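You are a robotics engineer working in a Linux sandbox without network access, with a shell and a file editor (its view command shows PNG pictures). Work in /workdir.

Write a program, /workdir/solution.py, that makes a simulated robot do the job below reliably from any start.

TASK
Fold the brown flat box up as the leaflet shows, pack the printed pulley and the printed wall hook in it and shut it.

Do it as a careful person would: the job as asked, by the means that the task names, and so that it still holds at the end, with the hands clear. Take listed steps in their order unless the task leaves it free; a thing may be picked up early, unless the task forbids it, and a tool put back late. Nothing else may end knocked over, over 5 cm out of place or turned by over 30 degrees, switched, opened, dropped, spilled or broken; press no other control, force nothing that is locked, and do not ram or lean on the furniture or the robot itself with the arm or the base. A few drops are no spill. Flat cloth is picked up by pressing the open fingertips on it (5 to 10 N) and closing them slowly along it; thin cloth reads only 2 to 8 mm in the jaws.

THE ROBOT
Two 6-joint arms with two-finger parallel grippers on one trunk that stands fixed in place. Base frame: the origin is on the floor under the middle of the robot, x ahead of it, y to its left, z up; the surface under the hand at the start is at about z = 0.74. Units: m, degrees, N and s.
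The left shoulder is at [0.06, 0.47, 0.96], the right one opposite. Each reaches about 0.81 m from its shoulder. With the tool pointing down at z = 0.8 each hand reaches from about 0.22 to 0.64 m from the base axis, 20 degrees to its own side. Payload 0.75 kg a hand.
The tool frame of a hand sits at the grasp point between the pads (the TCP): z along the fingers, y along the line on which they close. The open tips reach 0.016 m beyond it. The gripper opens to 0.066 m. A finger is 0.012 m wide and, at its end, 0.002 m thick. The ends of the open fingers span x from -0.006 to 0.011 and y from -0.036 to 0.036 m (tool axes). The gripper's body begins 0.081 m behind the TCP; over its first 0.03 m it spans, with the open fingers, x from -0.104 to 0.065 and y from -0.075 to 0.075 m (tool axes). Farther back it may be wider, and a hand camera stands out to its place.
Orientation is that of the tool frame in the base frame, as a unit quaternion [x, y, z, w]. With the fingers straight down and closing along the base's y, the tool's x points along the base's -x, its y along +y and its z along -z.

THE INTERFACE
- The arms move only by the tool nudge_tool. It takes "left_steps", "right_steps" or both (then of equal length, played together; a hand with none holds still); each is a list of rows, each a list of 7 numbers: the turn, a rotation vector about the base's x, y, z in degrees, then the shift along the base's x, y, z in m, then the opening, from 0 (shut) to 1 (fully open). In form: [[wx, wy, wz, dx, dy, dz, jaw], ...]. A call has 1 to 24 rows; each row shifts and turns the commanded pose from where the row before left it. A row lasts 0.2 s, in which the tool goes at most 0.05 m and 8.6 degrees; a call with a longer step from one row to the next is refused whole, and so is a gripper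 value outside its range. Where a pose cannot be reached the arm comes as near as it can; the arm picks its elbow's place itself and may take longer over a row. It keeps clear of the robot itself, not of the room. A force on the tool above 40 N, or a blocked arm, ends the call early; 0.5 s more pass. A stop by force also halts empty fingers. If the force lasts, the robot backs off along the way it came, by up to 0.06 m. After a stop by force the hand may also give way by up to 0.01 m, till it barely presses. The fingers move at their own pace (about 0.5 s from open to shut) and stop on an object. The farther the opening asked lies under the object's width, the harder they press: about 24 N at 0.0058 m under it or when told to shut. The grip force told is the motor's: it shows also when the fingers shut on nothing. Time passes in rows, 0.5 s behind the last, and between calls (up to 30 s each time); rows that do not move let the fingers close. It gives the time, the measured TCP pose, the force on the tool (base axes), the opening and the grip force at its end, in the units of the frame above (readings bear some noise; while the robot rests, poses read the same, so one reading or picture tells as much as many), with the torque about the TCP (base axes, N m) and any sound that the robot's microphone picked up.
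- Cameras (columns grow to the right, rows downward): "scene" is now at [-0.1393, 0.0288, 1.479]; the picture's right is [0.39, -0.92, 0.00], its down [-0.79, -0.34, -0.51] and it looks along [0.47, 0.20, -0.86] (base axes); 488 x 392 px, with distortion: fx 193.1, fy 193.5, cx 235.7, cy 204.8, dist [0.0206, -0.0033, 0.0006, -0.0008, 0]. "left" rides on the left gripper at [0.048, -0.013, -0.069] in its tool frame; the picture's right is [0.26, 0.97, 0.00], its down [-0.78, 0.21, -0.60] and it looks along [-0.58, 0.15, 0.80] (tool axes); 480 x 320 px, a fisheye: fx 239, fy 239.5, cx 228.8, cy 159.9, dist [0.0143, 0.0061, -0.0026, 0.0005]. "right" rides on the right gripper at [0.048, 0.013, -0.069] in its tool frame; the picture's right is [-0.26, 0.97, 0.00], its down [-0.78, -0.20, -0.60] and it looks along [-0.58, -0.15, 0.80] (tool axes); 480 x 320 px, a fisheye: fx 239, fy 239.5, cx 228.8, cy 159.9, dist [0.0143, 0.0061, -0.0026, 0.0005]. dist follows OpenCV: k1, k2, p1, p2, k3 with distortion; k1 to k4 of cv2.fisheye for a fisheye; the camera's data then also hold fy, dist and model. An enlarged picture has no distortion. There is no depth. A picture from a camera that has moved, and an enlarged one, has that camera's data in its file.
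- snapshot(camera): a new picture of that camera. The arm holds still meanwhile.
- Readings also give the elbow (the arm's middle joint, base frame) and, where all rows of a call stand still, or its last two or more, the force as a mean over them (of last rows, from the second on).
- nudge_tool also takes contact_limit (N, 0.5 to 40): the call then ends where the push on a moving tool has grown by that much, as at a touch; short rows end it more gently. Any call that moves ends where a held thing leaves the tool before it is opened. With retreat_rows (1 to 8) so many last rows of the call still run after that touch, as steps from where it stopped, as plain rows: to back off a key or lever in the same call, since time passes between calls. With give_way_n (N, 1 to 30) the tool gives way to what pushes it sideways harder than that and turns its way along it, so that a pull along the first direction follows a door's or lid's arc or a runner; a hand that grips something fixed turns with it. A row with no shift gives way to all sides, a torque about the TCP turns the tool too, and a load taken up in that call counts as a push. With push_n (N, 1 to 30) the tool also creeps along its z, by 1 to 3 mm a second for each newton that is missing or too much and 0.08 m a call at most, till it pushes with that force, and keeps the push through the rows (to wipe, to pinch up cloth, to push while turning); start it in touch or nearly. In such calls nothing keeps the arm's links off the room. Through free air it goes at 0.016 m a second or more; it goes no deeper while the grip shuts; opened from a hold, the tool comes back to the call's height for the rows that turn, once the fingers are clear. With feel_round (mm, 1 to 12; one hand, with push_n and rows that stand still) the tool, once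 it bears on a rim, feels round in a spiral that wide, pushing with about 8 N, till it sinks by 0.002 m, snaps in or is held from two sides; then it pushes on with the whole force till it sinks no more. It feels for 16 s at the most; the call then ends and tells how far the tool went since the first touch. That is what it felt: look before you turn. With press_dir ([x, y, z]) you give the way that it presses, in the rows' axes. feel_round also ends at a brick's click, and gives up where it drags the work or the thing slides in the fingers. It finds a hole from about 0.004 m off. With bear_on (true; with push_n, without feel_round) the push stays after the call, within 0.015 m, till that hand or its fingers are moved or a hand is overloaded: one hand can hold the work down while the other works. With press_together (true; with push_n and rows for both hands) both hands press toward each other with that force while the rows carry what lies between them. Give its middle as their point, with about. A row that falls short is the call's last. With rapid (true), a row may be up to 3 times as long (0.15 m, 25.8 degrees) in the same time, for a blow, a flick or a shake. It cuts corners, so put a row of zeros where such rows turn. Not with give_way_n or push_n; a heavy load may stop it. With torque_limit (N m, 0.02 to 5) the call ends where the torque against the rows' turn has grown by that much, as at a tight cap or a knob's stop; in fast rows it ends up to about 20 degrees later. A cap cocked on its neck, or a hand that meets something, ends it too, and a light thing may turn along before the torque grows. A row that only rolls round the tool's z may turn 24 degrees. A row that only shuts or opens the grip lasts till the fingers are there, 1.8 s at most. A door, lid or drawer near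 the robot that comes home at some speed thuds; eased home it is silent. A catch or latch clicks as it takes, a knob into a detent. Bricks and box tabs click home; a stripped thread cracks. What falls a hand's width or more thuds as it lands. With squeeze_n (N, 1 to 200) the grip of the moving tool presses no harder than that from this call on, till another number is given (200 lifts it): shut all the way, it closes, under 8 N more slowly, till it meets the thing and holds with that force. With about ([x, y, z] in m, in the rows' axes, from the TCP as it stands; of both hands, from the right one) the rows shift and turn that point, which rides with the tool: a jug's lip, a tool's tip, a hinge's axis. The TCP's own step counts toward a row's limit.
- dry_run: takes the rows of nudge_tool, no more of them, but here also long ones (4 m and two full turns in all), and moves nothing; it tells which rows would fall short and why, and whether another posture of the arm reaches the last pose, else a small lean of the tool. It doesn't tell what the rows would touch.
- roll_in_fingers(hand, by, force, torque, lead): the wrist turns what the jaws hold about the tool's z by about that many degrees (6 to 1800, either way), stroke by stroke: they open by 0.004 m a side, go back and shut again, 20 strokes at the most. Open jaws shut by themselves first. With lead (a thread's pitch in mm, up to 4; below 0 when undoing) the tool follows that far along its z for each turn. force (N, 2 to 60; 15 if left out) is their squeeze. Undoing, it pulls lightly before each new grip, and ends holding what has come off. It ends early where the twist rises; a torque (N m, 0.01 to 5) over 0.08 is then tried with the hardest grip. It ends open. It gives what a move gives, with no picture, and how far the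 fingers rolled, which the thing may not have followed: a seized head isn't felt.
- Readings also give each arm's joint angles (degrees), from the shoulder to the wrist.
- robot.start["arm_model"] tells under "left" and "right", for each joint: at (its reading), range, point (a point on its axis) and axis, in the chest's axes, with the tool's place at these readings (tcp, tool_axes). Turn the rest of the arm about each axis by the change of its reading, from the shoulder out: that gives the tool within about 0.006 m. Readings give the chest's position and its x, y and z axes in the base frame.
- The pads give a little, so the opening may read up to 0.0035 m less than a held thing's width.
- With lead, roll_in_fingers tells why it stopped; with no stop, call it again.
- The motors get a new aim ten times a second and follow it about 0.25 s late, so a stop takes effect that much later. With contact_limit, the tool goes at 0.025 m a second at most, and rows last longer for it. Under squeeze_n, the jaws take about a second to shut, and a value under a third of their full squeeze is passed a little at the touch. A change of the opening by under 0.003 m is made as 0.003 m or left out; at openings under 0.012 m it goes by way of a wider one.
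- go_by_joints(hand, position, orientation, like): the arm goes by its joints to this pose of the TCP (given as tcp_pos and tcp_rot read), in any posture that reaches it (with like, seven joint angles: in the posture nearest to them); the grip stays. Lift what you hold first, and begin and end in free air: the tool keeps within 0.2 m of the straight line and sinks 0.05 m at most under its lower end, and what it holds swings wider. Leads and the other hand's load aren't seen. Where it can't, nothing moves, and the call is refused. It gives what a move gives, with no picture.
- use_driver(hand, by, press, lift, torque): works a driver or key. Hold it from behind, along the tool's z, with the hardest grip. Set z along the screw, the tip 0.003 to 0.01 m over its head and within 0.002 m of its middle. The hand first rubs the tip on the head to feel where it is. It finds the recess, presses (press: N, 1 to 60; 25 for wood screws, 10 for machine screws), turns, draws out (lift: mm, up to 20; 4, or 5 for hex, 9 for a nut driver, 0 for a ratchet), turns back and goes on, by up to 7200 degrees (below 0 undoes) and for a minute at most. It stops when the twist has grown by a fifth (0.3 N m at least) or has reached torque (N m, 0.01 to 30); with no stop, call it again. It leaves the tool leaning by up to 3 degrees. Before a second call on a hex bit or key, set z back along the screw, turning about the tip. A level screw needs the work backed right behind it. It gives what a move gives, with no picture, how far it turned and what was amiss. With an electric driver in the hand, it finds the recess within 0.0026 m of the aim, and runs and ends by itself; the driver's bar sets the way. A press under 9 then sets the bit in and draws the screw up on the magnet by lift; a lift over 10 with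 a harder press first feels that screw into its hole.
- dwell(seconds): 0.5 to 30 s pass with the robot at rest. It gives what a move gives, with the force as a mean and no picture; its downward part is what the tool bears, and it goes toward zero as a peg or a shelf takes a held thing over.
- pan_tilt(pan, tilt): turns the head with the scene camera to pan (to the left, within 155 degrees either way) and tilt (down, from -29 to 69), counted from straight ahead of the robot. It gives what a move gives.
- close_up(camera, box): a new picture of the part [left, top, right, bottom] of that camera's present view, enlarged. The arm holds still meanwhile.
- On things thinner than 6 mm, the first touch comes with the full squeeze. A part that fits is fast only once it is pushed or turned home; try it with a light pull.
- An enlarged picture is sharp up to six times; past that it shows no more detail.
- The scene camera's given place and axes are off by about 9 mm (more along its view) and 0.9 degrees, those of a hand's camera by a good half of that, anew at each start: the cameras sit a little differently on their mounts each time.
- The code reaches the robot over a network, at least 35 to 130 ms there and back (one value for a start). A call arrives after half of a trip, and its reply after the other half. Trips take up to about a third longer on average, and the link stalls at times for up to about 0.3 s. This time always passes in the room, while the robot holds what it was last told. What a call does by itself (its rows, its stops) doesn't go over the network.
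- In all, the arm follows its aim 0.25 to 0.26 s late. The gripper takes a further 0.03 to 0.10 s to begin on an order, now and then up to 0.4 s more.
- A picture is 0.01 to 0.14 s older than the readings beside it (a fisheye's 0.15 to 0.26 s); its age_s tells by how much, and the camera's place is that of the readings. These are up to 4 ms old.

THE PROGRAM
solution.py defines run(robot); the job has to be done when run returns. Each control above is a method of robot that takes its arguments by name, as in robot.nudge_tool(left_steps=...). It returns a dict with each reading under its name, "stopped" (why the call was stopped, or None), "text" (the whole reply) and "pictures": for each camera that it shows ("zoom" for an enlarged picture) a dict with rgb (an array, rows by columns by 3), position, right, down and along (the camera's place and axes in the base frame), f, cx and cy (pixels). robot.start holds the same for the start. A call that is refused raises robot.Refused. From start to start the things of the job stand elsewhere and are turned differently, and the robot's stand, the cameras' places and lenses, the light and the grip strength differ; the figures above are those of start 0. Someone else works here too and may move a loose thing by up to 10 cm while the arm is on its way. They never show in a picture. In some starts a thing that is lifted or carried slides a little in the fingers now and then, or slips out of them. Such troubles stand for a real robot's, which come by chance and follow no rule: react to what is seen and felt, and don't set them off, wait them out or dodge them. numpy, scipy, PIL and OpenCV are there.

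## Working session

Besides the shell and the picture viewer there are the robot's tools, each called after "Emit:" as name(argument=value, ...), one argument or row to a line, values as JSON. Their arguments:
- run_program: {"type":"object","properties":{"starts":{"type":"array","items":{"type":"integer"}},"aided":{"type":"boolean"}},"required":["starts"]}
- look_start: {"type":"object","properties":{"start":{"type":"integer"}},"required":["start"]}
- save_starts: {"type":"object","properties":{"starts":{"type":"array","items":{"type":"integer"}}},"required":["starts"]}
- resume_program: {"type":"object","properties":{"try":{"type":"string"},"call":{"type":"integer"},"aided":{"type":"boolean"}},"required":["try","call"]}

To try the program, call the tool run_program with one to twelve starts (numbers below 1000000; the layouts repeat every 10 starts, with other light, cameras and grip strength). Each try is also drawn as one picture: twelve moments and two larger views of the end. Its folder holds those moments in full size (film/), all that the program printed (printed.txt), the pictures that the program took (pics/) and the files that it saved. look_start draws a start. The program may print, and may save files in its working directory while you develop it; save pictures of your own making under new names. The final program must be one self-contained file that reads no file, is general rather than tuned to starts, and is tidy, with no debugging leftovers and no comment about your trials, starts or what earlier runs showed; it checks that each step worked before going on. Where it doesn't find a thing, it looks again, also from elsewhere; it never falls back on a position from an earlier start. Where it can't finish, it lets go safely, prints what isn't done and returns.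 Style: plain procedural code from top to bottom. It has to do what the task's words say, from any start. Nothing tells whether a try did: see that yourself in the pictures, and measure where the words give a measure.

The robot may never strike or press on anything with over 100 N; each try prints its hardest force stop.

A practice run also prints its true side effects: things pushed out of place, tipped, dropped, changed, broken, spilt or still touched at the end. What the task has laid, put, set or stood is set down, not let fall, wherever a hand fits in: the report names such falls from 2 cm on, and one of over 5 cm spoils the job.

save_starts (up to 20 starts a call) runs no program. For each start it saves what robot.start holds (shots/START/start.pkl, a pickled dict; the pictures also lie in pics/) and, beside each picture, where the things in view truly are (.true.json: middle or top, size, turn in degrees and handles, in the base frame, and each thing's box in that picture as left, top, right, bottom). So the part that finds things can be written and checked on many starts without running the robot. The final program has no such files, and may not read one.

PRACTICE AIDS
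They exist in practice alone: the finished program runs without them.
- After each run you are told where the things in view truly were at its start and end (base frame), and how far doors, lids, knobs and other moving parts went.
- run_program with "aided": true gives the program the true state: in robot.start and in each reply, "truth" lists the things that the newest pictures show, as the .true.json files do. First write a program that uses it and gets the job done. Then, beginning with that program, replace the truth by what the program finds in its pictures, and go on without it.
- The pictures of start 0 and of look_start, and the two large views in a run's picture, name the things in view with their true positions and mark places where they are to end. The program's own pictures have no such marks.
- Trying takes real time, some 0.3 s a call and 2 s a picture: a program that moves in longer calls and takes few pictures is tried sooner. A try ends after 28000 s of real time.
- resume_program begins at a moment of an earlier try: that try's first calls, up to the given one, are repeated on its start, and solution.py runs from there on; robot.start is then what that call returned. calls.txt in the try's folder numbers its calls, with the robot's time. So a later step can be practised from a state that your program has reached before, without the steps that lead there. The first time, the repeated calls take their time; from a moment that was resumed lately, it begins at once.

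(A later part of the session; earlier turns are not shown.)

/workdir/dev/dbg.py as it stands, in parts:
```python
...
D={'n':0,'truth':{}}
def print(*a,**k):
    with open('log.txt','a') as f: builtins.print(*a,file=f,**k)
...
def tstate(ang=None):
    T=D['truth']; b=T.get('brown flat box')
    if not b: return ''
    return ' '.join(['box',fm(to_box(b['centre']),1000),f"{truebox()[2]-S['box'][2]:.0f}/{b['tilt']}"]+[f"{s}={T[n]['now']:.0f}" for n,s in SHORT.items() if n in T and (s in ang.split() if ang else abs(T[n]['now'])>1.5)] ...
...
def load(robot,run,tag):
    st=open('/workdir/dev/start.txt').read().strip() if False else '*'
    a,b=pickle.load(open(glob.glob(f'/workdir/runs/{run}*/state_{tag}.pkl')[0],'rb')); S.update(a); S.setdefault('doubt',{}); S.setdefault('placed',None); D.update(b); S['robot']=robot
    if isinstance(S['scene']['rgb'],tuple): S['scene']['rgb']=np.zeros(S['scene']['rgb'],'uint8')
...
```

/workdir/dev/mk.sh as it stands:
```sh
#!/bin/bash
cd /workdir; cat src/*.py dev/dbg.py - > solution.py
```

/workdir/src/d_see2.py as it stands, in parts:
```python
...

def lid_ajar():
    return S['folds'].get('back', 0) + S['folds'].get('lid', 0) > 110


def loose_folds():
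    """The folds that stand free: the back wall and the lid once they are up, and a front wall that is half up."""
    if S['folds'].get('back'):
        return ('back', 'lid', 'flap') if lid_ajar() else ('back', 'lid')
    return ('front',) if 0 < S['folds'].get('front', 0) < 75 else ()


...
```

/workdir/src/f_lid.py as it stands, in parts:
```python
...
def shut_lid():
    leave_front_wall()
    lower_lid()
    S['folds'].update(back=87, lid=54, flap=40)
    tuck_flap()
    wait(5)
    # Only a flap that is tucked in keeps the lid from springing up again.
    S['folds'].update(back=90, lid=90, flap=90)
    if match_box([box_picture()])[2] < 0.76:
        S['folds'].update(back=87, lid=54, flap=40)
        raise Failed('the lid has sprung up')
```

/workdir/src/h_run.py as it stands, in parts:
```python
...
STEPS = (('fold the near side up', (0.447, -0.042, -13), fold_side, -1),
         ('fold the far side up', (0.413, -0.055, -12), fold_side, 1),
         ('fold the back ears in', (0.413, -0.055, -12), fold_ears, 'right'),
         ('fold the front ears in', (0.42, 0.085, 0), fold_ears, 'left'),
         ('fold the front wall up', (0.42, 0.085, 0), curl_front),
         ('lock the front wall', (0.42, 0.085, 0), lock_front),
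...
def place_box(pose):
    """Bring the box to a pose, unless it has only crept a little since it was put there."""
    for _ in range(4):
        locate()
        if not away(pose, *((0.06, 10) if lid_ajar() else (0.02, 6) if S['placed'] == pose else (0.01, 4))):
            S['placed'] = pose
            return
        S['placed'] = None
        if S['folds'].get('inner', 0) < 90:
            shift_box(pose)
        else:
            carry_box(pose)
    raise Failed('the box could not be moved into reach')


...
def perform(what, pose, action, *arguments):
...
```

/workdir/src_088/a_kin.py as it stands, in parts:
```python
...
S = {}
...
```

```bash
cd /workdir && cat $(ls -d runs/* | tail -1)/log.txt | grep -v rise | cut -c1-170
```

```text
== 578 shut the lid t=1099 box [1 10 1] 1/0 sN=89 sF=89 fN=90 fF=90 bN=90 bF=88 F=89 T=90 I=89 B=87 L=54 wN=90 wF=94 P=24
579   match 1 [-0.5 -13.5 -0.8] {'back': 71, 'lid': 30, 'flap': 29} 0.57
580   match 1 [-0.5 -13.0 -1.4] {'back': 71, 'lid': 30, 'flap': 28} 0.57
581   match 1 [-1.0 -13.0 -1.0] {'back': 71, 'lid': 30, 'flap': 28} 0.58
582   match 1 [-0.5 -13.0 -1.0] {'back': 71, 'lid': 30, 'flap': 28} 0.57
Trying to shut the lid: the box was not found.
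585   match 1 [-0.5 -13.0 -1.0] {'back': 71, 'lid': 30, 'flap': 28} 0.57
586   match 1 [-0.5 -13.0 -1.0] {'back': 71, 'lid': 30, 'flap': 28} 0.58
587   match 1 [-0.5 -13.0 -1.0] {'back': 71, 'lid': 30, 'flap': 28} 0.58
588   match 1 [-0.5 -13.0 -1.0] {'back': 71, 'lid': 30, 'flap': 28} 0.57
Trying to shut the lid: the box was not found.
591   match 1 [-0.5 -13.0 -1.0] {'back': 71, 'lid': 30, 'flap': 28} 0.57
592   match 1 [-0.5 -13.0 -1.0] {'back': 71, 'lid': 30, 'flap': 28} 0.58
593   match 1 [-0.5 -12.5 -1.0] {'back': 71, 'lid': 30, 'flap': 27} 0.58
594   match 1 [-0.5 -12.5 -0.4] {'back': 70, 'lid': 30, 'flap': 33} 0.58
Trying to shut the lid: the box was not found.
597   match 1 [-0.5 -12.5 -0.4] {'back': 70, 'lid': 30, 'flap': 33} 0.58
598   match 1 [-0.5 -12.5 -0.4] {'back': 70, 'lid': 30, 'flap': 33} 0.59
599   match 1 [-0.5 -12.5 -0.4] {'back': 70, 'lid': 30, 'flap': 33} 0.59
600   match 1 [-0.5 -12.5 -0.4] {'back': 70, 'lid': 30, 'flap': 33} 0.58
Trying to shut the lid: the box was not found.
box [1 12 1] 0/0 sN=89 sF=89 fN=90 fF=90 bN=88 bF=88 F=89 T=90 I=89 B=51 L=54 wN=90 wF=94 P=24
```

```bash
cd /workdir && python3 - <<'EOF'
def sub(f,a,b,n=1):
    s=open(f).read(); assert s.count(a)>=1,(f,a); open(f,'w').write(s.replace(a,b) if n==0 else s.replace(a,b,n))
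sub('src/f_lid.py',"back=87, lid=54, flap=40","back=51, lid=50, flap=45",0)
d='src/d_see2.py'
sub(d,"('back', 'lid', 'flap') if lid_ajar() else ('back', 'lid')","'back', 'lid'")
sub(d,'''def lid_ajar():
    return S['folds'].get('back', 0) + S['folds'].get('lid', 0) > 110


''','')
sub('src/h_run.py',"(0.06, 10) if lid_ajar() else ","")
EOF
dev/mk.sh <<'EOF'
def run(robot):
    load(robot,'091_start0',578); S['folds'].update(back=51, lid=50, flap=45); D['ang']='B L P'
    perform(*STEPS[12]); print(tstate())
EOF
```

```text
(no output)
```

Emit:
resume_program(
  try="091_start0",
  call=578,
  aided=true,
)

```text
start 0: the program ran to its end; ended at 1375 s after 126 calls; force stops 2, the hardest at 40 N; side effects: none; picture: runs/093_start0/film.png
truly, at the start (base frame, m): brown flat box middle [0.435, 0.032, 0.741], turned 151.0 degrees; printed pulley middle [0.636, 0.155, 0.749], turned 121.0 degrees; brown flat box inside top [0.434, 0.03, 0.743], turned 151.0 degrees; printed wall hook middle [0.626, -0.047, 0.749], turned -62.0 degrees; planet gear middle [0.385, 0.695, 0.752], turned 101.0 degrees; planet gear middle [0.41, 0.772, 0.752], turned 112.0 degrees; brown flat box lid middle [0.339, -0.139, 0.741], turned to -0.0 degrees (shut 90.0, open 0.0); brown flat box back wall middle [0.386, -0.056, 0.741], turned to -0.0 degrees (shut 90.0, open 0.0); brown flat box right lid wing middle [0.254, -0.095, 0.741], turned to 0.0 degrees (shut 90.0, open 0.0); brown flat box left lid wing middle [0.42, -0.189, 0.741], turned to 0.0 degrees (shut 90.0, open 0.0); brown flat box lid flap middle [0.294, -0.218, 0.741], turned to 0.0 degrees (shut 90.0, open 0.0); brown flat box right back ear middle [0.294, -0.004, 0.741], turned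 to 0.0 degrees (shut 90.0, open 0.0); brown flat box left back ear middle [0.478, -0.107, 0.741], turned to 0.0 degrees (shut 90.0, open 0.0); sun gear middle [0.385, 0.535, 0.769], turned -83.0 degrees; brown flat box right side middle [0.343, 0.084, 0.741], turned to -0.0 degrees (shut 90.0, open 0.0); brown flat box left side middle [0.527, -0.02, 0.741], turned to -0.0 degrees (shut 90.0, open 0.0)
truly, at the end (base frame, m): brown flat box middle [0.405, 0.184, 0.741], turned -173.0 degrees; printed pulley middle [0.376, 0.166, 0.752], turned 156.0 degrees; brown flat box inside top [0.405, 0.183, 0.743], turned -173.0 degrees; printed wall hook middle [0.43, 0.17, 0.752], turned 101.0 degrees; brown flat box lid flap middle [0.417, 0.083, 0.929], turned to 39.1 degrees (shut 90.0, open 0.0); brown flat box right lid wing middle [0.339, 0.08, 0.845], turned to 86.9 degrees (shut 90.0, open 0.0); brown flat box lid middle [0.418, 0.071, 0.842], turned to 53.2 degrees (shut 90.0, open 0.0); brown flat box wall top middle [0.396, 0.257, 0.789], turned to 91.9 degrees (shut 90.0, open 0.0); brown flat box left lid wing middle [0.493, 0.098, 0.845], turned to 89.3 degrees (shut 90.0, open 0.0); brown flat box inner wall middle [0.397, 0.253, 0.766], turned to 87.3 degrees (shut 90.0, open 0.0); brown flat box right side middle [0.324, 0.175, 0.766], turned to 89.4 degrees (shut 90.0, open 0.0); brown flat box right front ear middle [0.344, 0.251, 0.766], turned to 89.6 degrees (shut 90.0, open 0.0); brown flat box front wall middle [0.396, 0.261, 0.766], turned to 89.4 degrees (shut 90.0, open 0.0); brown flat box right back ear middle [0.359, 0.104, 0.766], turned to 87.7 degrees (shut 90.0, open 0.0); brown flat box left side middle [0.486, 0.194, 0.766], turned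 to 89.4 degrees (shut 90.0, open 0.0); brown flat box left back ear middle [0.468, 0.117, 0.766], turned to 88.1 degrees (shut 90.0, open 0.0)
truly, parts that move: brown flat box lid turns from 90 (shut) to 0 (open) degrees: -0 at the start, -0 to 90 on the way, 53.2 at the end; brown flat box back wall turns from 90 (shut) to 0 (open) degrees: -0 at the start, -0 to 66.9 on the way, 37.2 at the end; brown flat box right lid wing turns from 90 (shut) to 0 (open) degrees: 0 at the start, 0 to 90.3 on the way, 86.9 at the end; brown flat box left lid wing turns from 90 (shut) to 0 (open) degrees: 0 at the start, 0 to 94 on the way, 89.3 at the end; brown flat box lid flap turns from 90 (shut) to 0 (open) degrees: 0 at the start, 0 to 85.1 on the way, 39.1 at the end; brown flat box right back ear turns from 90 (shut) to 0 (open) degrees: 0 at the start, 0 to 116.6 on the way, 87.7 at the end; brown flat box left back ear turns from 90 (shut) to 0 (open) degrees: 0 at the start, 0 to 108 on the way, 88.1 at the end; brown flat box right side turns from 90 (shut) to 0 (open) degrees: -0 at the start, -0 to 89.5 on the way, 89.4 at the end
```

```bash
cd /workdir && cat $(ls -d runs/* | tail -1)/log.txt | grep -v rise | cut -c1-170
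```

```text
== 578 shut the lid t=1099 box [1 10 1] 1/0 sN=89 sF=89 fN=90 fF=90 bN=90 bF=88 F=89 T=90 I=89 B=87 L=54 wN=90 wF=94 P=24
579   match 1 [-0.5 -6.5 0.6] {'back': 51, 'lid': 49} 0.81
579 located [0.417 0.034 4.600] None box [1 6 1] -1/0 sN=89 sF=89 fN=90 fF=90 bN=88 bF=88 F=89 T=90 I=89 B=87 L=54 wN=90 wF=94 P=24 t=1099
581   match 1 [-0.5 -6.5 0.6] {} 0.82
583   match 1 [-0.5 -6.5 0.6] {} 0.82
584 lower_lid:10 l [-1 75 50] e [-1 0 -1] F [-8 7 18] g66.1/0 box [1 6 1] -1/0 bN=88 bF=88 B=51.0 L=54.2 P=23.9
588 lower_lid:14 r [5 -82 77] e [5 -7 6] F [-18 -23 14] g59.2/0 box [5 8 1] 1/0 bN=97 bF=98 B=63.6 L=61.2 P=23.9
   ! 589 ['stopped in row 5 (right hand): the force on the tool passed its limit at 40 N (the readings are from after the stop); the commanded pose is now the measured on
Trying to shut the lid: a move ended early: stopped in row 5 (right hand): the force on the tool passed its limit at 40 N (the readings are from after the stop); the comm
590 back_off:6 r [13 -77 79] e [-0 0 0] F [10 5 -3] g65.5/0 box [13 13 1] 2/0 bN=102 bF=105 B=66.9 L=59.1 wN=88 P=23.9
591 back_off:7 r [13 -116 117] e [-2 0 -1] F [15 9 -7] g65.7/0 box [12 12 1] 2/0 bF=88 B=52.3 L=55.3 P=23.9
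594 back_off:6 l [7 78 56] e [-0 -1 1] F [2 -1 -2] g66.1/0 box [12 12 1] 2/0 B=52.3 L=55.2 P=23.9
595 back_off:7 l [6 123 87] e [-0 -1 1] F [9 -7 -9] g66.1/0 box [12 12 1] 2/0 B=52.3 L=55.2 P=23.9
598   match 1 [-0.5 -7.5 -0.2] {'back': 54, 'lid': 49} 0.82
598 located [0.428 0.038 6.800] None box [1 7 1] 0/0 sN=89 sF=89 fN=90 fF=90 bN=88 bF=88 F=89 T=90 I=89 B=52 L=55 wN=88 wF=93 P=24 t=1138
600   match 1 [-0.5 -7.5 -0.2] {} 0.81
602   match 1 [-0.5 -7.5 -0.2] {} 0.81
603 lower_lid:10 l [-1 75 51] e [-1 -0 -0] F [-1 1 19] g66.1/0 box [1 7 1] 0/0 B=52.2 L=55.2 P=23.9
607 lower_lid:14 r [3 -77 74] e [3 -1 3] F [-12 -12 7] g59.8/0 box [4 17 1] 2/0 bN=95 bF=94 B=62.9 L=61.2 wF=92 P=23.9
608 lower_lid:16 r [17 -67 75] e [17 -9 21] F [-16 -24 22] g59.9/0 box [12 25 1] 6/0 bN=102 bF=103 B=65.5 L=60.4 P=23.9
609 lower_lid:17 l [-1 130 60] e [-1 -0 0] F [9 -7 -10] g66.1/0 box [2 57 1] 5/0 bN=98 bF=99 B=63.2 L=61.0 P=23.9
613 tuck_flap:16 l [0 41 114] e [0 -9 17] F [10 -19 9] g52.2/3 box [2 71 1] 1/0 bN=101 B=63.7 L=61.1 wF=90 P=16.1
   ! 614 ['stopped in row 10 (left hand): the held thing left the tool; the commanded pose is now the measured one']
615 tuck_flap:17 l [-1 33 99] e [-1 -11 14] F [9 -11 2] g38.0/2 box [2 78 1] 0/0 bF=101 B=64.4 L=60.7 P=49.4
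616 tuck_flap:18 l [-0 34 88] e [-0 -15 22] F [2 -8 16] g39.8/6 box [2 83 1] 0/0 bN=105 bF=105 B=65.5 L=60.4 wN=86 P=73.5
617 tuck_flap:19 l [1 55 67] e [1 -11 16] F [-7 6 14] g59.9/4 box [2 137 1] 1/0 bN=98 bF=98 B=22.6 L=87.0 wF=88 P=73.4
618 tuck_flap:20 l [1 56 67] e [1 -11 16] F [-1 -4 20] g59.9/5 box [2 138 1] 0/0 B=21.8 L=87.5 P=73.4
622 tuck_flap:23 l [-1 63 71] e [-1 -1 0] F [-2 2 -6] g58.7/2 box [2 148 2] 0/0 bN=88 bF=88 B=24.0 L=82.1 wF=90 P=73.5
626   match 1 [3.5 -25.0 -1.8] {} 0.44
Trying to shut the lid: the lid has sprung up.
629   match 1 [1.5 -7.0 0.2] {'back': 42, 'lid': 49} 0.87
630   match 1 [1.5 -7.0 -0.2] {'back': 41, 'lid': 50} 0.89
630 located [0.414 0.179 6.800] None box [-1 7 1] 0/0 sN=89 sF=89 fN=90 fF=90 bN=88 bF=88 F=89 T=91 I=88 B=40 L=54 wN=87 wF=90 P=33 t=1215
632   match 1 [1.5 -7.0 -0.2] {} 0.89
634   match 1 [1.5 -7.0 -0.2] {} 0.88
635 take_front_wall:4 l [-0 75 18] e [-0 2 -2] F [3 -3 4] g40.0/0 box [-1 7 1] 0/0 B=39.8 L=53.6 P=33.4
636 pinch:2 l [-1 77 17] e [-1 3 -3] F [-5 5 5] g8.5/24 box [-0 10 1] 0/0 T=92 B=39.1 L=53.6 P=33.4
637 take_front_wall:6 l [-1 77 17] e [-1 3 -3] F [-0 -1 13] g8.5/25 box [-0 10 1] 0/0 B=39.1 L=53.6 P=33.4
638 carry_box:7 l [-1 77 16] e [-1 3 -4] F [0 3 10] g8.5/24 box [2 10 1] 1/0 B=39.0 L=52.6 P=33.4
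639   match 1 [0.0 -7.5 -1.8] {'back': 41, 'lid': 50} 0.87
639 located [0.421 0.033 4.200] None box [1 7 1] 2/0 sN=89 sF=89 fN=90 fF=90 bN=88 bF=88 F=90 T=92 I=89 B=39 L=53 wN=87 wF=90 P=33 t=1229
640 leave_front_wall:2 l [-3 70 67] e [-1 -1 -3] F [-2 1 -8] g39.8/0 box [1 7 1] 2/0 B=39.0 L=52.6 P=33.4
644   match 1 [-1.0 -7.5 -1.4] {} 0.88
646   match 1 [-1.0 -7.5 -1.4] {} 0.89
647 lower_lid:10 l [1 74 51] e [1 -1 -0] F [3 -2 18] g65.7/0 box [1 7 1] 2/0 B=39.0 L=52.6 P=33.4
651 lower_lid:14 r [9 -80 76] e [9 -5 6] F [-13 -18 11] g59.6/0 box [5 17 1] 5/0 bN=101 bF=99 B=57.5 L=64.4 P=33.3
   ! 652 ['stopped in row 7 (right hand): the force on the tool passed its limit at 40 N (the readings are from after the stop); the commanded pose is now the measured on
Trying to shut the lid: a move ended early: stopped in row 7 (right hand): the force on the tool passed its limit at 40 N (the readings are from after the stop); the comm
653 back_off:6 r [25 -70 80] e [1 1 1] F [5 3 -1] g65.5/0 box [14 27 1] 11/0 bF=103 B=61.7 L=61.9 P=33.3
654 back_off:7 r [24 -106 120] e [-0 1 -0] F [16 9 -7] g65.9/0 box [14 27 1] 11/0 bN=88 B=42.9 L=55.3 P=33.2
657 back_off:6 l [3 76 53] e [1 -0 0] F [-2 2 0] g65.7/0 box [14 27 1] 11/0 B=40.7 L=53.7 P=33.2
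658 back_off:7 l [2 121 82] e [0 -2 -0] F [10 -7 -10] g65.7/0 box [14 27 1] 11/0 B=40.6 L=53.7 P=33.2
661   match 1 [-1.0 -6.5 -1.2] {'back': 41, 'lid': 52} 0.90
661 located [0.432 0.053 13.800] None box [3 6 1] 1/0 sN=90 sF=90 fN=90 fF=90 bN=88 bF=88 F=89 T=91 I=88 B=41 L=54 wN=86 wF=89 P=33 t=1278
663   match 1 [-1.0 -6.5 -1.2] {} 0.90
665   match 1 [0.0 -6.5 -1.2] {} 0.89
666 take_front_wall:4 l [-1 73 19] e [-1 -0 -1] F [1 -3 5] g39.8/0 box [3 6 1] 1/0 B=40.6 L=53.6 P=33.2
667 pinch:2 l [-2 75 15] e [-2 1 -5] F [-3 6 4] g8.5/24 box [2 8 1] 1/0 B=40.0 L=53.0 P=33.2
668 take_front_wall:6 l [-2 74 15] e [-2 1 -5] F [-3 6 10] g8.5/24 box [2 8 1] 1/0 B=40.0 L=53.0 P=33.2
669 carry_box:7 l [-1 76 15] e [-1 3 -5] F [-8 11 12] g8.5/24 box [3 10 1] 2/0 B=39.4 L=52.9 P=33.2
670   match 1 [-0.5 -9.0 -1.4] {'back': 41, 'lid': 52} 0.85
670 located [0.421 0.031 5.600] None box [1 9 1] 1/0 sN=89 sF=89 fN=90 fF=90 bN=88 bF=88 F=90 T=92 I=89 B=39 L=53 wN=86 wF=89 P=33 t=1290
671 leave_front_wall:2 l [-2 74 67] e [-1 1 -3] F [1 -1 -7] g39.8/0 box [1 10 1] 1/0 B=39.4 L=52.9 P=33.2
675   match 1 [-1.5 -9.0 -1.4] {} 0.84
677   match 1 [-1.5 -9.0 -1.4] {} 0.84
678 lower_lid:10 l [0 75 51] e [0 -0 -0] F [-1 0 18] g65.7/0 box [1 10 1] 1/0 B=39.4 L=52.9 P=33.1
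682 lower_lid:14 r [4 -81 74] e [4 -6 4] F [-14 -17 12] g59.8/0 box [3 17 1] 2/0 bN=98 bF=97 I=87 B=59.2 L=63.5 P=33.1
683 lower_lid:16 r [23 -68 76] e [23 -10 22] F [-15 -26 24] g59.9/0 box [14 27 1] 8/0 bN=106 bF=105 B=62.1 L=62.4 wF=88 P=33.1
684 lower_lid:17 l [-1 129 59] e [-1 -1 -1] F [10 -7 -9] g65.7/0 box [1 67 1] 6/0 bN=92 bF=92 B=55.2 L=64.9 P=33.1
688 tuck_flap:16 l [4 38 127] e [4 -12 30] F [11 -16 16] g53.6/6 box [2 73 1] 5/0 B=54.1 L=65.9 P=55.7
   ! 689 ['stopped in row 10 (left hand): the held thing left the tool; the commanded pose is now the measured one']
690 tuck_flap:17 l [0 32 108] e [0 -11 23] F [4 -5 6] g36.4/1 box [0 87 1] 3/0 B=53.4 L=65.9 P=35.1
691 tuck_flap:18 l [1 34 83] e [1 -15 18] F [4 -8 13] g40.7/5 box [0 99 1] 2/0 bN=98 bF=98 B=54.5 L=65.9 P=85.1
692 tuck_flap:19 l [1 55 67] e [1 -11 16] F [-7 8 16] g61.4/8 box [-4 135 1] 3/0 bF=96 B=23.7 L=86.4 P=72.7
693 tuck_flap:20 l [1 55 67] e [1 -11 16] F [2 -5 22] g61.4/5 box [-4 136 1] 3/0 B=23.1 L=86.7 P=72.9
   ! 697 ['stopped in row 6 (left hand): the held thing left the tool; the commanded pose is now the measured one']
698 tuck_flap:23 l [-0 63 72] e [-0 -2 1] F [-1 2 -7] g60.1/0 box [-1 154 1] 1/0 bN=88 bF=88 B=20.4 L=82.3 wF=89 P=74.0
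702   match 1 [4.0 -31.0 -1.0] {} 0.46
Trying to shut the lid: the lid has sprung up.
box [-1 154 1] 1/0 sN=89 sF=89 fN=90 fF=90 bN=88 bF=88 F=89 T=92 I=87 B=37 L=53 wN=87 wF=89 P=39
```

```bash
cd /workdir && dev/mk.sh </dev/null
```

```text
(no output)
```

Emit:
run_program(
  starts=[11,13,14,15,16,17],
  aided=true,
)

```text
start 11: the program ran to its end; ended at 840 s after 473 calls; force stops 0; side effects: none; picture: runs/094_start11/film.png
truly, at the start (base frame, m): brown flat box middle [0.481, 0.074, 0.741], turned 165.0 degrees; printed pulley middle [0.655, 0.1, 0.749], turned 90.0 degrees; brown flat box inside top [0.481, 0.073, 0.743], turned 165.0 degrees; printed wall hook middle [0.61, -0.205, 0.749], turned -101.0 degrees; folded teal t-shirt middle [0.392, -0.515, 0.771], turned -89.0 degrees; folded teal t-shirt middle [0.395, -0.51, 0.75], turned -91.0 degrees; brown flat box right side middle [0.379, 0.102, 0.741], turned to -0.0 degrees (shut 90.0, open 0.0); brown flat box right front ear middle [0.407, 0.201, 0.741], turned to -0.0 degrees (shut 90.0, open 0.0); brown flat box right back ear middle [0.353, 0.006, 0.741], turned to 0.0 degrees (shut 90.0, open 0.0); brown flat box front wall middle [0.508, 0.171, 0.741], turned to -0.0 degrees (shut 90.0, open 0.0); pin cap middle [0.375, 0.345, 0.746], turned 90.0 degrees; brown flat box wall top middle [0.515, 0.198, 0.741], turned to -0.0 degrees (shut 90.0, open 0.0); brown flat box back wall middle [0.454, -0.023, 0.741], turned to -0.0 degrees (shut 90.0, open 0.0); brown flat box inner wall middle [0.523, 0.224, 0.741], turned to 0.0 degrees (shut 90.0, open 0.0); brown flat box right lid wing middle [0.336, -0.092, 0.741], turned to 0.0 degrees (shut 90.0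, open 0.0); gear crank middle [0.445, 0.372, 0.754], turned -90.0 degrees
truly, at the end (base frame, m): brown flat box middle [0.386, -0.014, 0.741], turned -170.0 degrees; printed pulley middle [0.655, 0.1, 0.749], turned 90.0 degrees; brown flat box inside top [0.386, -0.015, 0.743], turned -170.0 degrees; printed wall hook middle [0.61, -0.205, 0.749], turned -101.0 degrees; brown flat box lid flap middle [0.427, -0.248, 0.86], turned to -8.1 degrees (shut 90.0, open 0.0); brown flat box right lid wing middle [0.323, -0.203, 0.798], turned to 0.5 degrees (shut 90.0, open 0.0); brown flat box wall top middle [0.373, 0.059, 0.79], turned to 85.9 degrees (shut 90.0, open 0.0); brown flat box lid middle [0.416, -0.185, 0.796], turned to 43.7 degrees (shut 90.0, open 0.0); brown flat box front wall middle [0.372, 0.062, 0.766], turned to 89.4 degrees (shut 90.0, open 0.0); brown flat box inner wall middle [0.374, 0.055, 0.766], turned to 93.2 degrees (shut 90.0, open 0.0); brown flat box left lid wing middle [0.489, -0.16, 0.811], turned to 92.3 degrees (shut 90.0, open 0.0); brown flat box right front ear middle [0.321, 0.05, 0.766], turned to 89.6 degrees (shut 90.0, open 0.0); folded teal t-shirt middle [0.392, -0.515, 0.771], turned -89.0 degrees; folded teal t-shirt middle [0.395, -0.51, 0.75], turned -91.0 degrees; pin cap middle [0.375, 0.345, 0.746], turned 90.0 degrees; gear crank middle [0.445, 0.372, 0.754], turned -90.0 degrees
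truly, parts that move: brown flat box right side turns from 90 (shut) to 0 (open) degrees: -0 at the start, -0 to 135.4 on the way, 89.1 at the end; brown flat box right front ear turns from 90 (shut) to 0 (open) degrees: -0 at the start, -2 to 128.1 on the way, 89.6 at the end; brown flat box right back ear turns from 90 (shut) to 0 (open) degrees: 0 at the start, -2 to 147.3 on the way, 80.7 at the end; brown flat box front wall turns from 90 (shut) to 0 (open) degrees: -0 at the start, -0.2 to 96.3 on the way, 89.4 at the end; brown flat box wall top turns from 90 (shut) to 0 (open) degrees: -0 at the start, -0.3 to 98 on the way, 85.9 at the end; brown flat box back wall turns from 90 (shut) to 0 (open) degrees: -0 at the start, -1.1 to 6.1 on the way, 2.9 at the end; brown flat box inner wall turns from 90 (shut) to 0 (open) degrees: 0 at the start, 0 to 107.9 on the way, 93.2 at the end; brown flat box right lid wing turns from 90 (shut) to 0 (open) degrees: 0 at the start, 0 to 0.7 on the way, 0.5 at the end

start 13: the program ran to its end; ended at 1013 s after 519 calls; force stops 0; side effects: none; picture: runs/094_start13/film.png
truly, at the start (base frame, m): brown flat box middle [0.462, -0.088, 0.741], turned 173.0 degrees; printed pulley middle [0.556, 0.155, 0.749], turned 78.0 degrees; brown flat box inside top [0.462, -0.089, 0.743], turned 173.0 degrees; printed wall hook middle [0.621, -0.204, 0.749], turned -94.0 degrees; planet gear middle [0.385, 0.695, 0.752], turned 101.0 degrees; planet gear middle [0.41, 0.772, 0.752], turned 112.0 degrees; brown flat box right lid wing middle [0.342, -0.273, 0.741], turned to 0.0 degrees (shut 90.0, open 0.0); brown flat box lid middle [0.437, -0.282, 0.741], turned to 0.0 degrees (shut 90.0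, open 0.0); brown flat box back wall middle [0.449, -0.188, 0.741], turned to -0.0 degrees (shut 90.0, open 0.0); brown flat box right back ear middle [0.345, -0.174, 0.741], turned to 0.0 degrees (shut 90.0, open 0.0); sun gear middle [0.385, 0.535, 0.769], turned -83.0 degrees; brown flat box lid flap middle [0.426, -0.373, 0.741], turned to 0.0 degrees (shut 90.0, open 0.0); brown flat box left lid wing middle [0.532, -0.297, 0.741], turned to 0.0 degrees (shut 90.0, open 0.0); brown flat box right side middle [0.357, -0.074, 0.741], turned to -0.0 degrees (shut 90.0, open 0.0); brown flat box left back ear middle [0.554, -0.2, 0.741], turned to 0.0 degrees (shut 90.0, open 0.0); ring gear middle [0.56, 0.715, 0.748], turned -90.0 degrees
truly, at the end (base frame, m): brown flat box middle [0.413, 0.052, 0.741], turned -176.0 degrees; printed pulley middle [0.383, 0.043, 0.752], turned 114.0 degrees; printed wall hook middle [0.457, 0.044, 0.752], turned -87.0 degrees; brown flat box wall top middle [0.408, 0.125, 0.79], turned to 89.3 degrees (shut 90.0, open 0.0); brown flat box front wall middle [0.408, 0.129, 0.766], turned to 89.5 degrees (shut 90.0, open 0.0); brown flat box inner wall middle [0.408, 0.122, 0.766], turned to 91.3 degrees (shut 90.0, open 0.0); brown flat box lid flap middle [0.408, 0.118, 0.766], turned to 84.1 degrees (shut 90.0, open 0.0); brown flat box lid middle [0.413, 0.045, 0.788], turned to 94.1 degrees (shut 90.0, open 0.0); brown flat box right lid wing middle [0.337, 0.043, 0.769], turned to 92.2 degrees (shut 90.0, open 0.0); brown flat box right side middle [0.331, 0.047, 0.766], turned to 89.5 degrees (shut 90.0, open 0.0); folded teal t-shirt middle [0.392, -0.515, 0.771], turned -89.0 degrees; brown flat box left side middle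 [0.494, 0.058, 0.766], turned to 89.5 degrees (shut 90.0, open 0.0); folded teal t-shirt middle [0.395, -0.511, 0.75], turned -91.0 degrees; gear crank middle [0.445, 0.372, 0.754], turned -90.0 degrees; brown flat box back wall middle [0.418, -0.025, 0.766], turned to 87.5 degrees (shut 90.0, open 0.0); three-armed bridge middle [0.588, 0.365, 0.746], turned -90.0 degrees
truly, parts that move: brown flat box right lid wing turns from 90 (shut) to 0 (open) degrees: 0 at the start, 0 to 155.9 on the way, 92.2 at the end; brown flat box lid turns from 90 (shut) to 0 (open) degrees: 0 at the start, -14.8 to 94.1 on the way, 94.1 at the end; brown flat box back wall turns from 90 (shut) to 0 (open) degrees: -0 at the start, -1.7 to 90.6 on the way, 87.5 at the end; brown flat box right back ear turns from 90 (shut) to 0 (open) degrees: 0 at the start, -3.3 to 139.2 on the way, 89.5 at the end; brown flat box lid flap turns from 90 (shut) to 0 (open) degrees: 0 at the start, -18.6 to 99.2 on the way, 84.1 at the end; brown flat box left lid wing turns from 90 (shut) to 0 (open) degrees: 0 at the start, -0.1 to 160 on the way, 94.7 at the end; brown flat box right side turns from 90 (shut) to 0 (open) degrees: -0 at the start, -0 to 136.1 on the way, 89.5 at the end; brown flat box left back ear turns from 90 (shut) to 0 (open) degrees: 0 at the start, -2.4 to 147.7 on the way, 89.5 at the end

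start 14: the program ran to its end; ended at 1009 s after 502 calls; force stops 1, the hardest at 40 N; side effects: none; picture: runs/094_start14/film.png
truly, at the start (base frame, m): brown flat box middle [0.482, 0.033, 0.741], turned 169.0 degrees; printed pulley middle [0.671, 0.122, 0.749], turned 100.0 degrees; brown flat box inside top [0.482, 0.031, 0.743], turned 169.0 degrees; printed wall hook middle [0.617, -0.157, 0.749], turned -114.0 degrees; folded teal t-shirt middle [0.392, -0.515, 0.771], turned -89.0 degrees; folded teal t-shirt middle [0.395, -0.511, 0.75], turned -91.0 degrees; brown flat box right front ear middle [0.398, 0.153, 0.741], turned to -0.0 degrees (shut 90.0, open 0.0); brown flat box right side middle [0.378, 0.053, 0.741], turned to -0.0 degrees (shut 90.0, open 0.0); pin cap middle [0.375, 0.345, 0.746], turned 90.0 degrees; brown flat box front wall middle [0.501, 0.132, 0.741], turned to -0.0 degrees (shut 90.0, open 0.0); brown flat box wall top middle [0.506, 0.159, 0.741], turned to -0.0 degrees (shut 90.0, open 0.0); brown flat box inner wall middle [0.511, 0.185, 0.741], turned to 0.0 degrees (shut 90.0, open 0.0); brown flat box right back ear middle [0.359, -0.046, 0.741], turned to 0.0 degrees (shut 90.0, open 0.0); gear crank middle [0.445, 0.372, 0.754], turned -90.0 degrees; pin cap middle [0.375, 0.4, 0.746], turned 90.0 degrees; brown flat box back wall middle [0.463, -0.066, 0.741], turned to -0.0 degrees (shut 90.0, open 0.0)
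truly, at the end (base frame, m): brown flat box middle [0.419, 0.029, 0.741], turned -176.0 degrees; printed pulley middle [0.388, 0.023, 0.752], turned 133.0 degrees; brown flat box wall top middle [0.414, 0.102, 0.79], turned to 90.2 degrees (shut 90.0, open 0.0); brown flat box front wall middle [0.413, 0.105, 0.766], turned to 89.5 degrees (shut 90.0, open 0.0); brown flat box inner wall middle [0.414, 0.099, 0.766], turned to 90.1 degrees (shut 90.0, open 0.0); brown flat box lid flap middle [0.414, 0.094, 0.763], turned to 83.2 degrees (shut 90.0, open 0.0); brown flat box lid middle [0.42, 0.022, 0.786], turned to 95.1 degrees (shut 90.0, open 0.0); pin cap middle [0.375, 0.345, 0.746], turned 90.0 degrees; folded teal t-shirt middle [0.392, -0.515, 0.771], turned -89.0 degrees; brown flat box right side middle [0.338, 0.023, 0.766], turned to 89.7 degrees (shut 90.0, open 0.0); brown flat box right lid wing middle [0.344, 0.018, 0.768], turned to 93.0 degrees (shut 90.0, open 0.0); folded teal t-shirt middle [0.395, -0.511, 0.75], turned -91.0 degrees; gear crank middle [0.445, 0.372, 0.754], turned -90.0 degrees; brown flat box left lid wing middle [0.495, 0.029, 0.768], turned to 93.8 degrees (shut 90.0, open 0.0); brown flat box left side middle [0.5, 0.035, 0.766], turned to 89.7 degrees (shut 90.0, open 0.0); pin cap middle [0.375, 0.4, 0.746], turned 90.0 degrees
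truly, parts that move: brown flat box right front ear turns from 90 (shut) to 0 (open) degrees: -0 at the start, -0.1 to 123 on the way, 89.6 at the end; brown flat box right side turns from 90 (shut) to 0 (open) degrees: -0 at the start, -0 to 133.9 on the way, 89.7 at the end; brown flat box front wall turns from 90 (shut) to 0 (open) degrees: -0 at the start, -0.2 to 95 on the way, 89.5 at the end; brown flat box wall top turns from 90 (shut) to 0 (open) degrees: -0 at the start, -0.1 to 97.8 on the way, 90.2 at the end; brown flat box inner wall turns from 90 (shut) to 0 (open) degrees: 0 at the start, 0 to 107 on the way, 90.1 at the end; brown flat box right back ear turns from 90 (shut) to 0 (open) degrees: 0 at the start, -1.5 to 141.3 on the way, 90.3 at the end; brown flat box back wall turns from 90 (shut) to 0 (open) degrees: -0 at the start, -1.1 to 90.6 on the way, 87.6 at the end; brown flat box lid flap turns from 90 (shut) to 0 (open) degrees: 0 at the start, -17.1 to 99.6 on the way, 83.2 at the end

start 15: the program ran to its end; ended at 1029 s after 495 calls; force stops 0; side effects: none; picture: runs/094_start15/film.png
truly, at the start (base frame, m): brown flat box middle [0.454, -0.07, 0.741], turned 161.0 degrees; printed pulley middle [0.663, 0.123, 0.749], turned 110.0 degrees; brown flat box inside top [0.453, -0.071, 0.743], turned 161.0 degrees; printed wall hook middle [0.657, -0.12, 0.749], turned -115.0 degrees; planet gear middle [0.385, 0.695, 0.752], turned 101.0 degrees; planet gear middle [0.41, 0.772, 0.752], turned 112.0 degrees; sun gear middle [0.385, 0.535, 0.769], turned -83.0 degrees; brown flat box right back ear middle [0.322, -0.131, 0.741], turned to 0.0 degrees (shut 90.0, open 0.0); brown flat box right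 lid wing middle [0.3, -0.228, 0.741], turned to 0.0 degrees (shut 90.0, open 0.0); brown flat box back wall middle [0.422, -0.165, 0.741], turned to -0.0 degrees (shut 90.0, open 0.0); brown flat box right side middle [0.354, -0.036, 0.741], turned to 0.0 degrees (shut 90.0, open 0.0); brown flat box lid middle [0.391, -0.256, 0.741], turned to 0.0 degrees (shut 90.0, open 0.0); ring gear middle [0.56, 0.715, 0.748], turned -90.0 degrees; pin cap middle [0.375, 0.455, 0.746], turned 90.0 degrees; gear set base middle [0.535, 0.54, 0.763], turned -90.0 degrees; brown flat box lid flap middle [0.362, -0.342, 0.741], turned to 0.0 degrees (shut 90.0, open 0.0)
truly, at the end (base frame, m): brown flat box middle [0.416, 0.054, 0.741], turned -176.0 degrees; printed pulley middle [0.389, 0.046, 0.752], turned 142.0 degrees; brown flat box inside top [0.416, 0.052, 0.743], turned -176.0 degrees; printed wall hook middle [0.457, 0.042, 0.752], turned -87.0 degrees; brown flat box wall top middle [0.411, 0.127, 0.79], turned to 89.8 degrees (shut 90.0, open 0.0); brown flat box front wall middle [0.411, 0.13, 0.766], turned to 89.4 degrees (shut 90.0, open 0.0); brown flat box inner wall middle [0.411, 0.123, 0.766], turned to 89.8 degrees (shut 90.0, open 0.0); brown flat box lid flap middle [0.412, 0.119, 0.766], turned to 85.0 degrees (shut 90.0, open 0.0); brown flat box lid middle [0.417, 0.047, 0.788], turned to 94.1 degrees (shut 90.0, open 0.0); brown flat box right lid wing middle [0.341, 0.044, 0.769], turned to 92.4 degrees (shut 90.0, open 0.0); brown flat box right side middle [0.335, 0.048, 0.766], turned to 89.5 degrees (shut 90.0, open 0.0); folded teal t-shirt middle [0.392, -0.515, 0.771], turned -89.0 degrees; brown flat box left lid wing middle [0.493,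 0.054, 0.769], turned to 91.1 degrees (shut 90.0, open 0.0); brown flat box left side middle [0.498, 0.059, 0.766], turned to 89.5 degrees (shut 90.0, open 0.0); folded teal t-shirt middle [0.395, -0.511, 0.75], turned -91.0 degrees; gear crank middle [0.445, 0.372, 0.754], turned -90.0 degrees
truly, parts that move: brown flat box right back ear turns from 90 (shut) to 0 (open) degrees: 0 at the start, -2.2 to 146.6 on the way, 89.4 at the end; brown flat box right lid wing turns from 90 (shut) to 0 (open) degrees: 0 at the start, 0 to 156.3 on the way, 92.4 at the end; brown flat box back wall turns from 90 (shut) to 0 (open) degrees: -0 at the start, -1.2 to 90.6 on the way, 87.5 at the end; brown flat box right side turns from 90 (shut) to 0 (open) degrees: 0 at the start, 0 to 135.5 on the way, 89.5 at the end; brown flat box lid turns from 90 (shut) to 0 (open) degrees: 0 at the start, -10.5 to 94.1 on the way, 94.1 at the end; brown flat box lid flap turns from 90 (shut) to 0 (open) degrees: 0 at the start, -22.9 to 103.4 on the way, 85 at the end; brown flat box left lid wing turns from 90 (shut) to 0 (open) degrees: 0 at the start, -0.4 to 153.8 on the way, 91.1 at the end; brown flat box right front ear turns from 90 (shut) to 0 (open) degrees: -0 at the start, -2.2 to 121 on the way, 89.6 at the end

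start 16: the program ran to its end; ended at 925 s after 459 calls; force stops 0; side effects: none; picture: runs/094_start16/film.png
truly, at the start (base frame, m): brown flat box middle [0.434, 0.014, 0.741], turned 170.0 degrees; printed pulley middle [0.653, 0.134, 0.749], turned 99.0 degrees; brown flat box inside top [0.434, 0.012, 0.743], turned 170.0 degrees; printed wall hook middle [0.566, -0.216, 0.749], turned -100.0 degrees; planet gear middle [0.385, 0.695, 0.752], turned 101.0 degrees; planet gear middle [0.41, 0.772, 0.752], turned 112.0 degrees; sun gear middle [0.385, 0.535, 0.769], turned -83.0 degrees; brown flat box right lid wing middle [0.306, -0.166, 0.741], turned to 0.0 degrees (shut 90.0, open 0.0); brown flat box right back ear middle [0.313, -0.067, 0.741], turned to 0.0 degrees (shut 90.0, open 0.0); ring gear middle [0.56, 0.715, 0.748], turned -90.0 degrees; brown flat box lid middle [0.4, -0.18, 0.741], turned to 0.0 degrees (shut 90.0, open 0.0); brown flat box back wall middle [0.417, -0.086, 0.741], turned to -0.0 degrees (shut 90.0, open 0.0); pin cap middle [0.375, 0.455, 0.746], turned 90.0 degrees; brown flat box lid flap middle [0.384, -0.269, 0.741], turned to 0.0 degrees (shut 90.0, open 0.0); gear set base middle [0.535, 0.54, 0.763], turned -90.0 degrees; brown flat box right side middle [0.33, 0.032, 0.741], turned to -0.0 degrees (shut 90.0, open 0.0)
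truly, at the end (base frame, m): brown flat box middle [0.418, 0.035, 0.741], turned -177.0 degrees; printed pulley middle [0.388, 0.026, 0.752], turned 131.0 degrees; brown flat box inside top [0.418, 0.034, 0.743], turned -177.0 degrees; brown flat box wall top middle [0.414, 0.109, 0.79], turned to 90.3 degrees (shut 90.0, open 0.0); brown flat box front wall middle [0.414, 0.112, 0.766], turned to 89.4 degrees (shut 90.0, open 0.0); brown flat box inner wall middle [0.414, 0.105, 0.766], turned to 88.8 degrees (shut 90.0, open 0.0); brown flat box lid flap middle [0.414, 0.101, 0.763], turned to 84.6 degrees (shut 90.0, open 0.0); brown flat box lid middle [0.418, 0.028, 0.786], turned to 95.1 degrees (shut 90.0, open 0.0); folded teal t-shirt middle [0.392, -0.515, 0.771], turned -89.0 degrees; pin cap middle [0.375, 0.345, 0.746], turned 90.0 degrees; brown flat box right side middle [0.336, 0.031, 0.766], turned to 89.7 degrees (shut 90.0, open 0.0); brown flat box right lid wing middle [0.342, 0.027, 0.768], turned to 94.4 degrees (shut 90.0, open 0.0); folded teal t-shirt middle [0.395, -0.511, 0.75], turned -91.0 degrees; gear crank middle [0.445, 0.372, 0.754], turned -90.0 degrees; brown flat box left lid wing middle [0.495, 0.035, 0.768], turned to 88.3 degrees (shut 90.0, open 0.0); brown flat box left side middle [0.499, 0.04, 0.766], turned to 89.7 degrees (shut 90.0, open 0.0)
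truly, parts that move: brown flat box right lid wing turns from 90 (shut) to 0 (open) degrees: 0 at the start, 0 to 160 on the way, 94.4 at the end; brown flat box right back ear turns from 90 (shut) to 0 (open) degrees: 0 at the start, -3.2 to 147.5 on the way, 90.2 at the end; brown flat box lid turns from 90 (shut) to 0 (open) degrees: 0 at the start, -7 to 95.1 on the way, 95.1 at the end; brown flat box back wall turns from 90 (shut) to 0 (open) degrees: -0 at the start, -1.2 to 90.6 on the way, 87.5 at the end; brown flat box lid flap turns from 90 (shut) to 0 (open) degrees: 0 at the start, -30.1 to 98.3 on the way, 84.6 at the end; brown flat box right side turns from 90 (shut) to 0 (open) degrees: -0 at the start, -0 to 136.1 on the way, 89.7 at the end; brown flat box left lid wing turns from 90 (shut) to 0 (open) degrees: 0 at the start, -0.4 to 157.3 on the way, 88.3 at the end; brown flat box right front ear turns from 90 (shut) to 0 (open) degrees: -0 at the start, -3.9 to 126.1 on the way, 89.6 at the end

start 17: the program ran to its end; ended at 953 s after 490 calls; force stops 0; side effects: none; picture: runs/094_start17/film.png
truly, at the start (base frame, m): brown flat box middle [0.483, 0.05, 0.742], turned 164.0 degrees; printed pulley middle [0.656, 0.1, 0.749], turned 90.0 degrees; brown flat box inside top [0.483, 0.048, 0.743], turned 164.0 degrees; printed wall hook middle [0.639, -0.081, 0.749], turned -109.0 degrees; brown flat box right front ear middle [0.41, 0.178, 0.741], turned to 0.0 degrees (shut 90.0, open 0.0); brown flat box right side middle [0.382, 0.079, 0.742], turned to 0.0 degrees (shut 90.0, open 0.0); brown flat box front wall middle [0.511, 0.147, 0.741], turned to 0.0 degrees (shut 90.0, open 0.0); brown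 flat box wall top middle [0.519, 0.173, 0.741], turned to 0.0 degrees (shut 90.0, open 0.0); brown flat box inner wall middle [0.526, 0.199, 0.741], turned to 0.0 degrees (shut 90.0, open 0.0); pin cap middle [0.375, 0.345, 0.746], turned 90.0 degrees; folded teal t-shirt middle [0.392, -0.515, 0.771], turned -89.0 degrees; brown flat box right back ear middle [0.354, -0.017, 0.742], turned to 0.0 degrees (shut 90.0, open 0.0); gear crank middle [0.445, 0.372, 0.754], turned -90.0 degrees; pin cap middle [0.375, 0.4, 0.746], turned 90.0 degrees; folded teal t-shirt middle [0.395, -0.511, 0.75], turned -91.0 degrees; brown flat box back wall middle [0.456, -0.047, 0.741], turned to -0.0 degrees (shut 90.0, open 0.0)
truly, at the end (base frame, m): brown flat box middle [0.413, 0.057, 0.741], turned -176.0 degrees; printed pulley middle [0.376, 0.05, 0.752], turned 109.0 degrees; brown flat box wall top middle [0.408, 0.131, 0.79], turned to 89.8 degrees (shut 90.0, open 0.0); brown flat box front wall middle [0.408, 0.134, 0.766], turned to 89.4 degrees (shut 90.0, open 0.0); brown flat box inner wall middle [0.409, 0.128, 0.766], turned to 90.6 degrees (shut 90.0, open 0.0); brown flat box lid flap middle [0.409, 0.123, 0.766], turned to 84.3 degrees (shut 90.0, open 0.0); brown flat box lid middle [0.413, 0.05, 0.788], turned to 93.9 degrees (shut 90.0, open 0.0); brown flat box right lid wing middle [0.338, 0.048, 0.769], turned to 93.3 degrees (shut 90.0, open 0.0); brown flat box right side middle [0.331, 0.052, 0.766], turned to 89.5 degrees (shut 90.0, open 0.0); folded teal t-shirt middle [0.392, -0.515, 0.771], turned -89.0 degrees; brown flat box left side middle [0.495, 0.063, 0.766], turned to 89.5 degrees (shut 90.0, open 0.0); folded teal t-shirt middle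 [0.395, -0.511, 0.75], turned -91.0 degrees; gear crank middle [0.445, 0.372, 0.754], turned -90.0 degrees; brown flat box back wall middle [0.418, -0.02, 0.766], turned to 87.5 degrees (shut 90.0, open 0.0); three-armed bridge middle [0.588, 0.365, 0.746], turned -90.0 degrees; sun gear middle [0.385, 0.535, 0.769], turned -83.0 degrees
truly, parts that move: brown flat box right front ear turns from 90 (shut) to 0 (open) degrees: 0 at the start, -5.6 to 124.4 on the way, 89.6 at the end; brown flat box right side turns from 90 (shut) to 0 (open) degrees: 0 at the start, 0 to 134.7 on the way, 89.5 at the end; brown flat box front wall turns from 90 (shut) to 0 (open) degrees: 0 at the start, -0.2 to 95.2 on the way, 89.4 at the end; brown flat box wall top turns from 90 (shut) to 0 (open) degrees: 0 at the start, -0.3 to 97.1 on the way, 89.8 at the end; brown flat box inner wall turns from 90 (shut) to 0 (open) degrees: 0 at the start, 0 to 110 on the way, 90.6 at the end; brown flat box right back ear turns from 90 (shut) to 0 (open) degrees: 0 at the start, -1.2 to 145.9 on the way, 89.5 at the end; brown flat box back wall turns from 90 (shut) to 0 (open) degrees: -0 at the start, -1.2 to 90.6 on the way, 87.5 at the end; brown flat box lid flap turns from 90 (shut) to 0 (open) degrees: 0 at the start, -27.6 to 97.3 on the way, 84.3 at the end
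```

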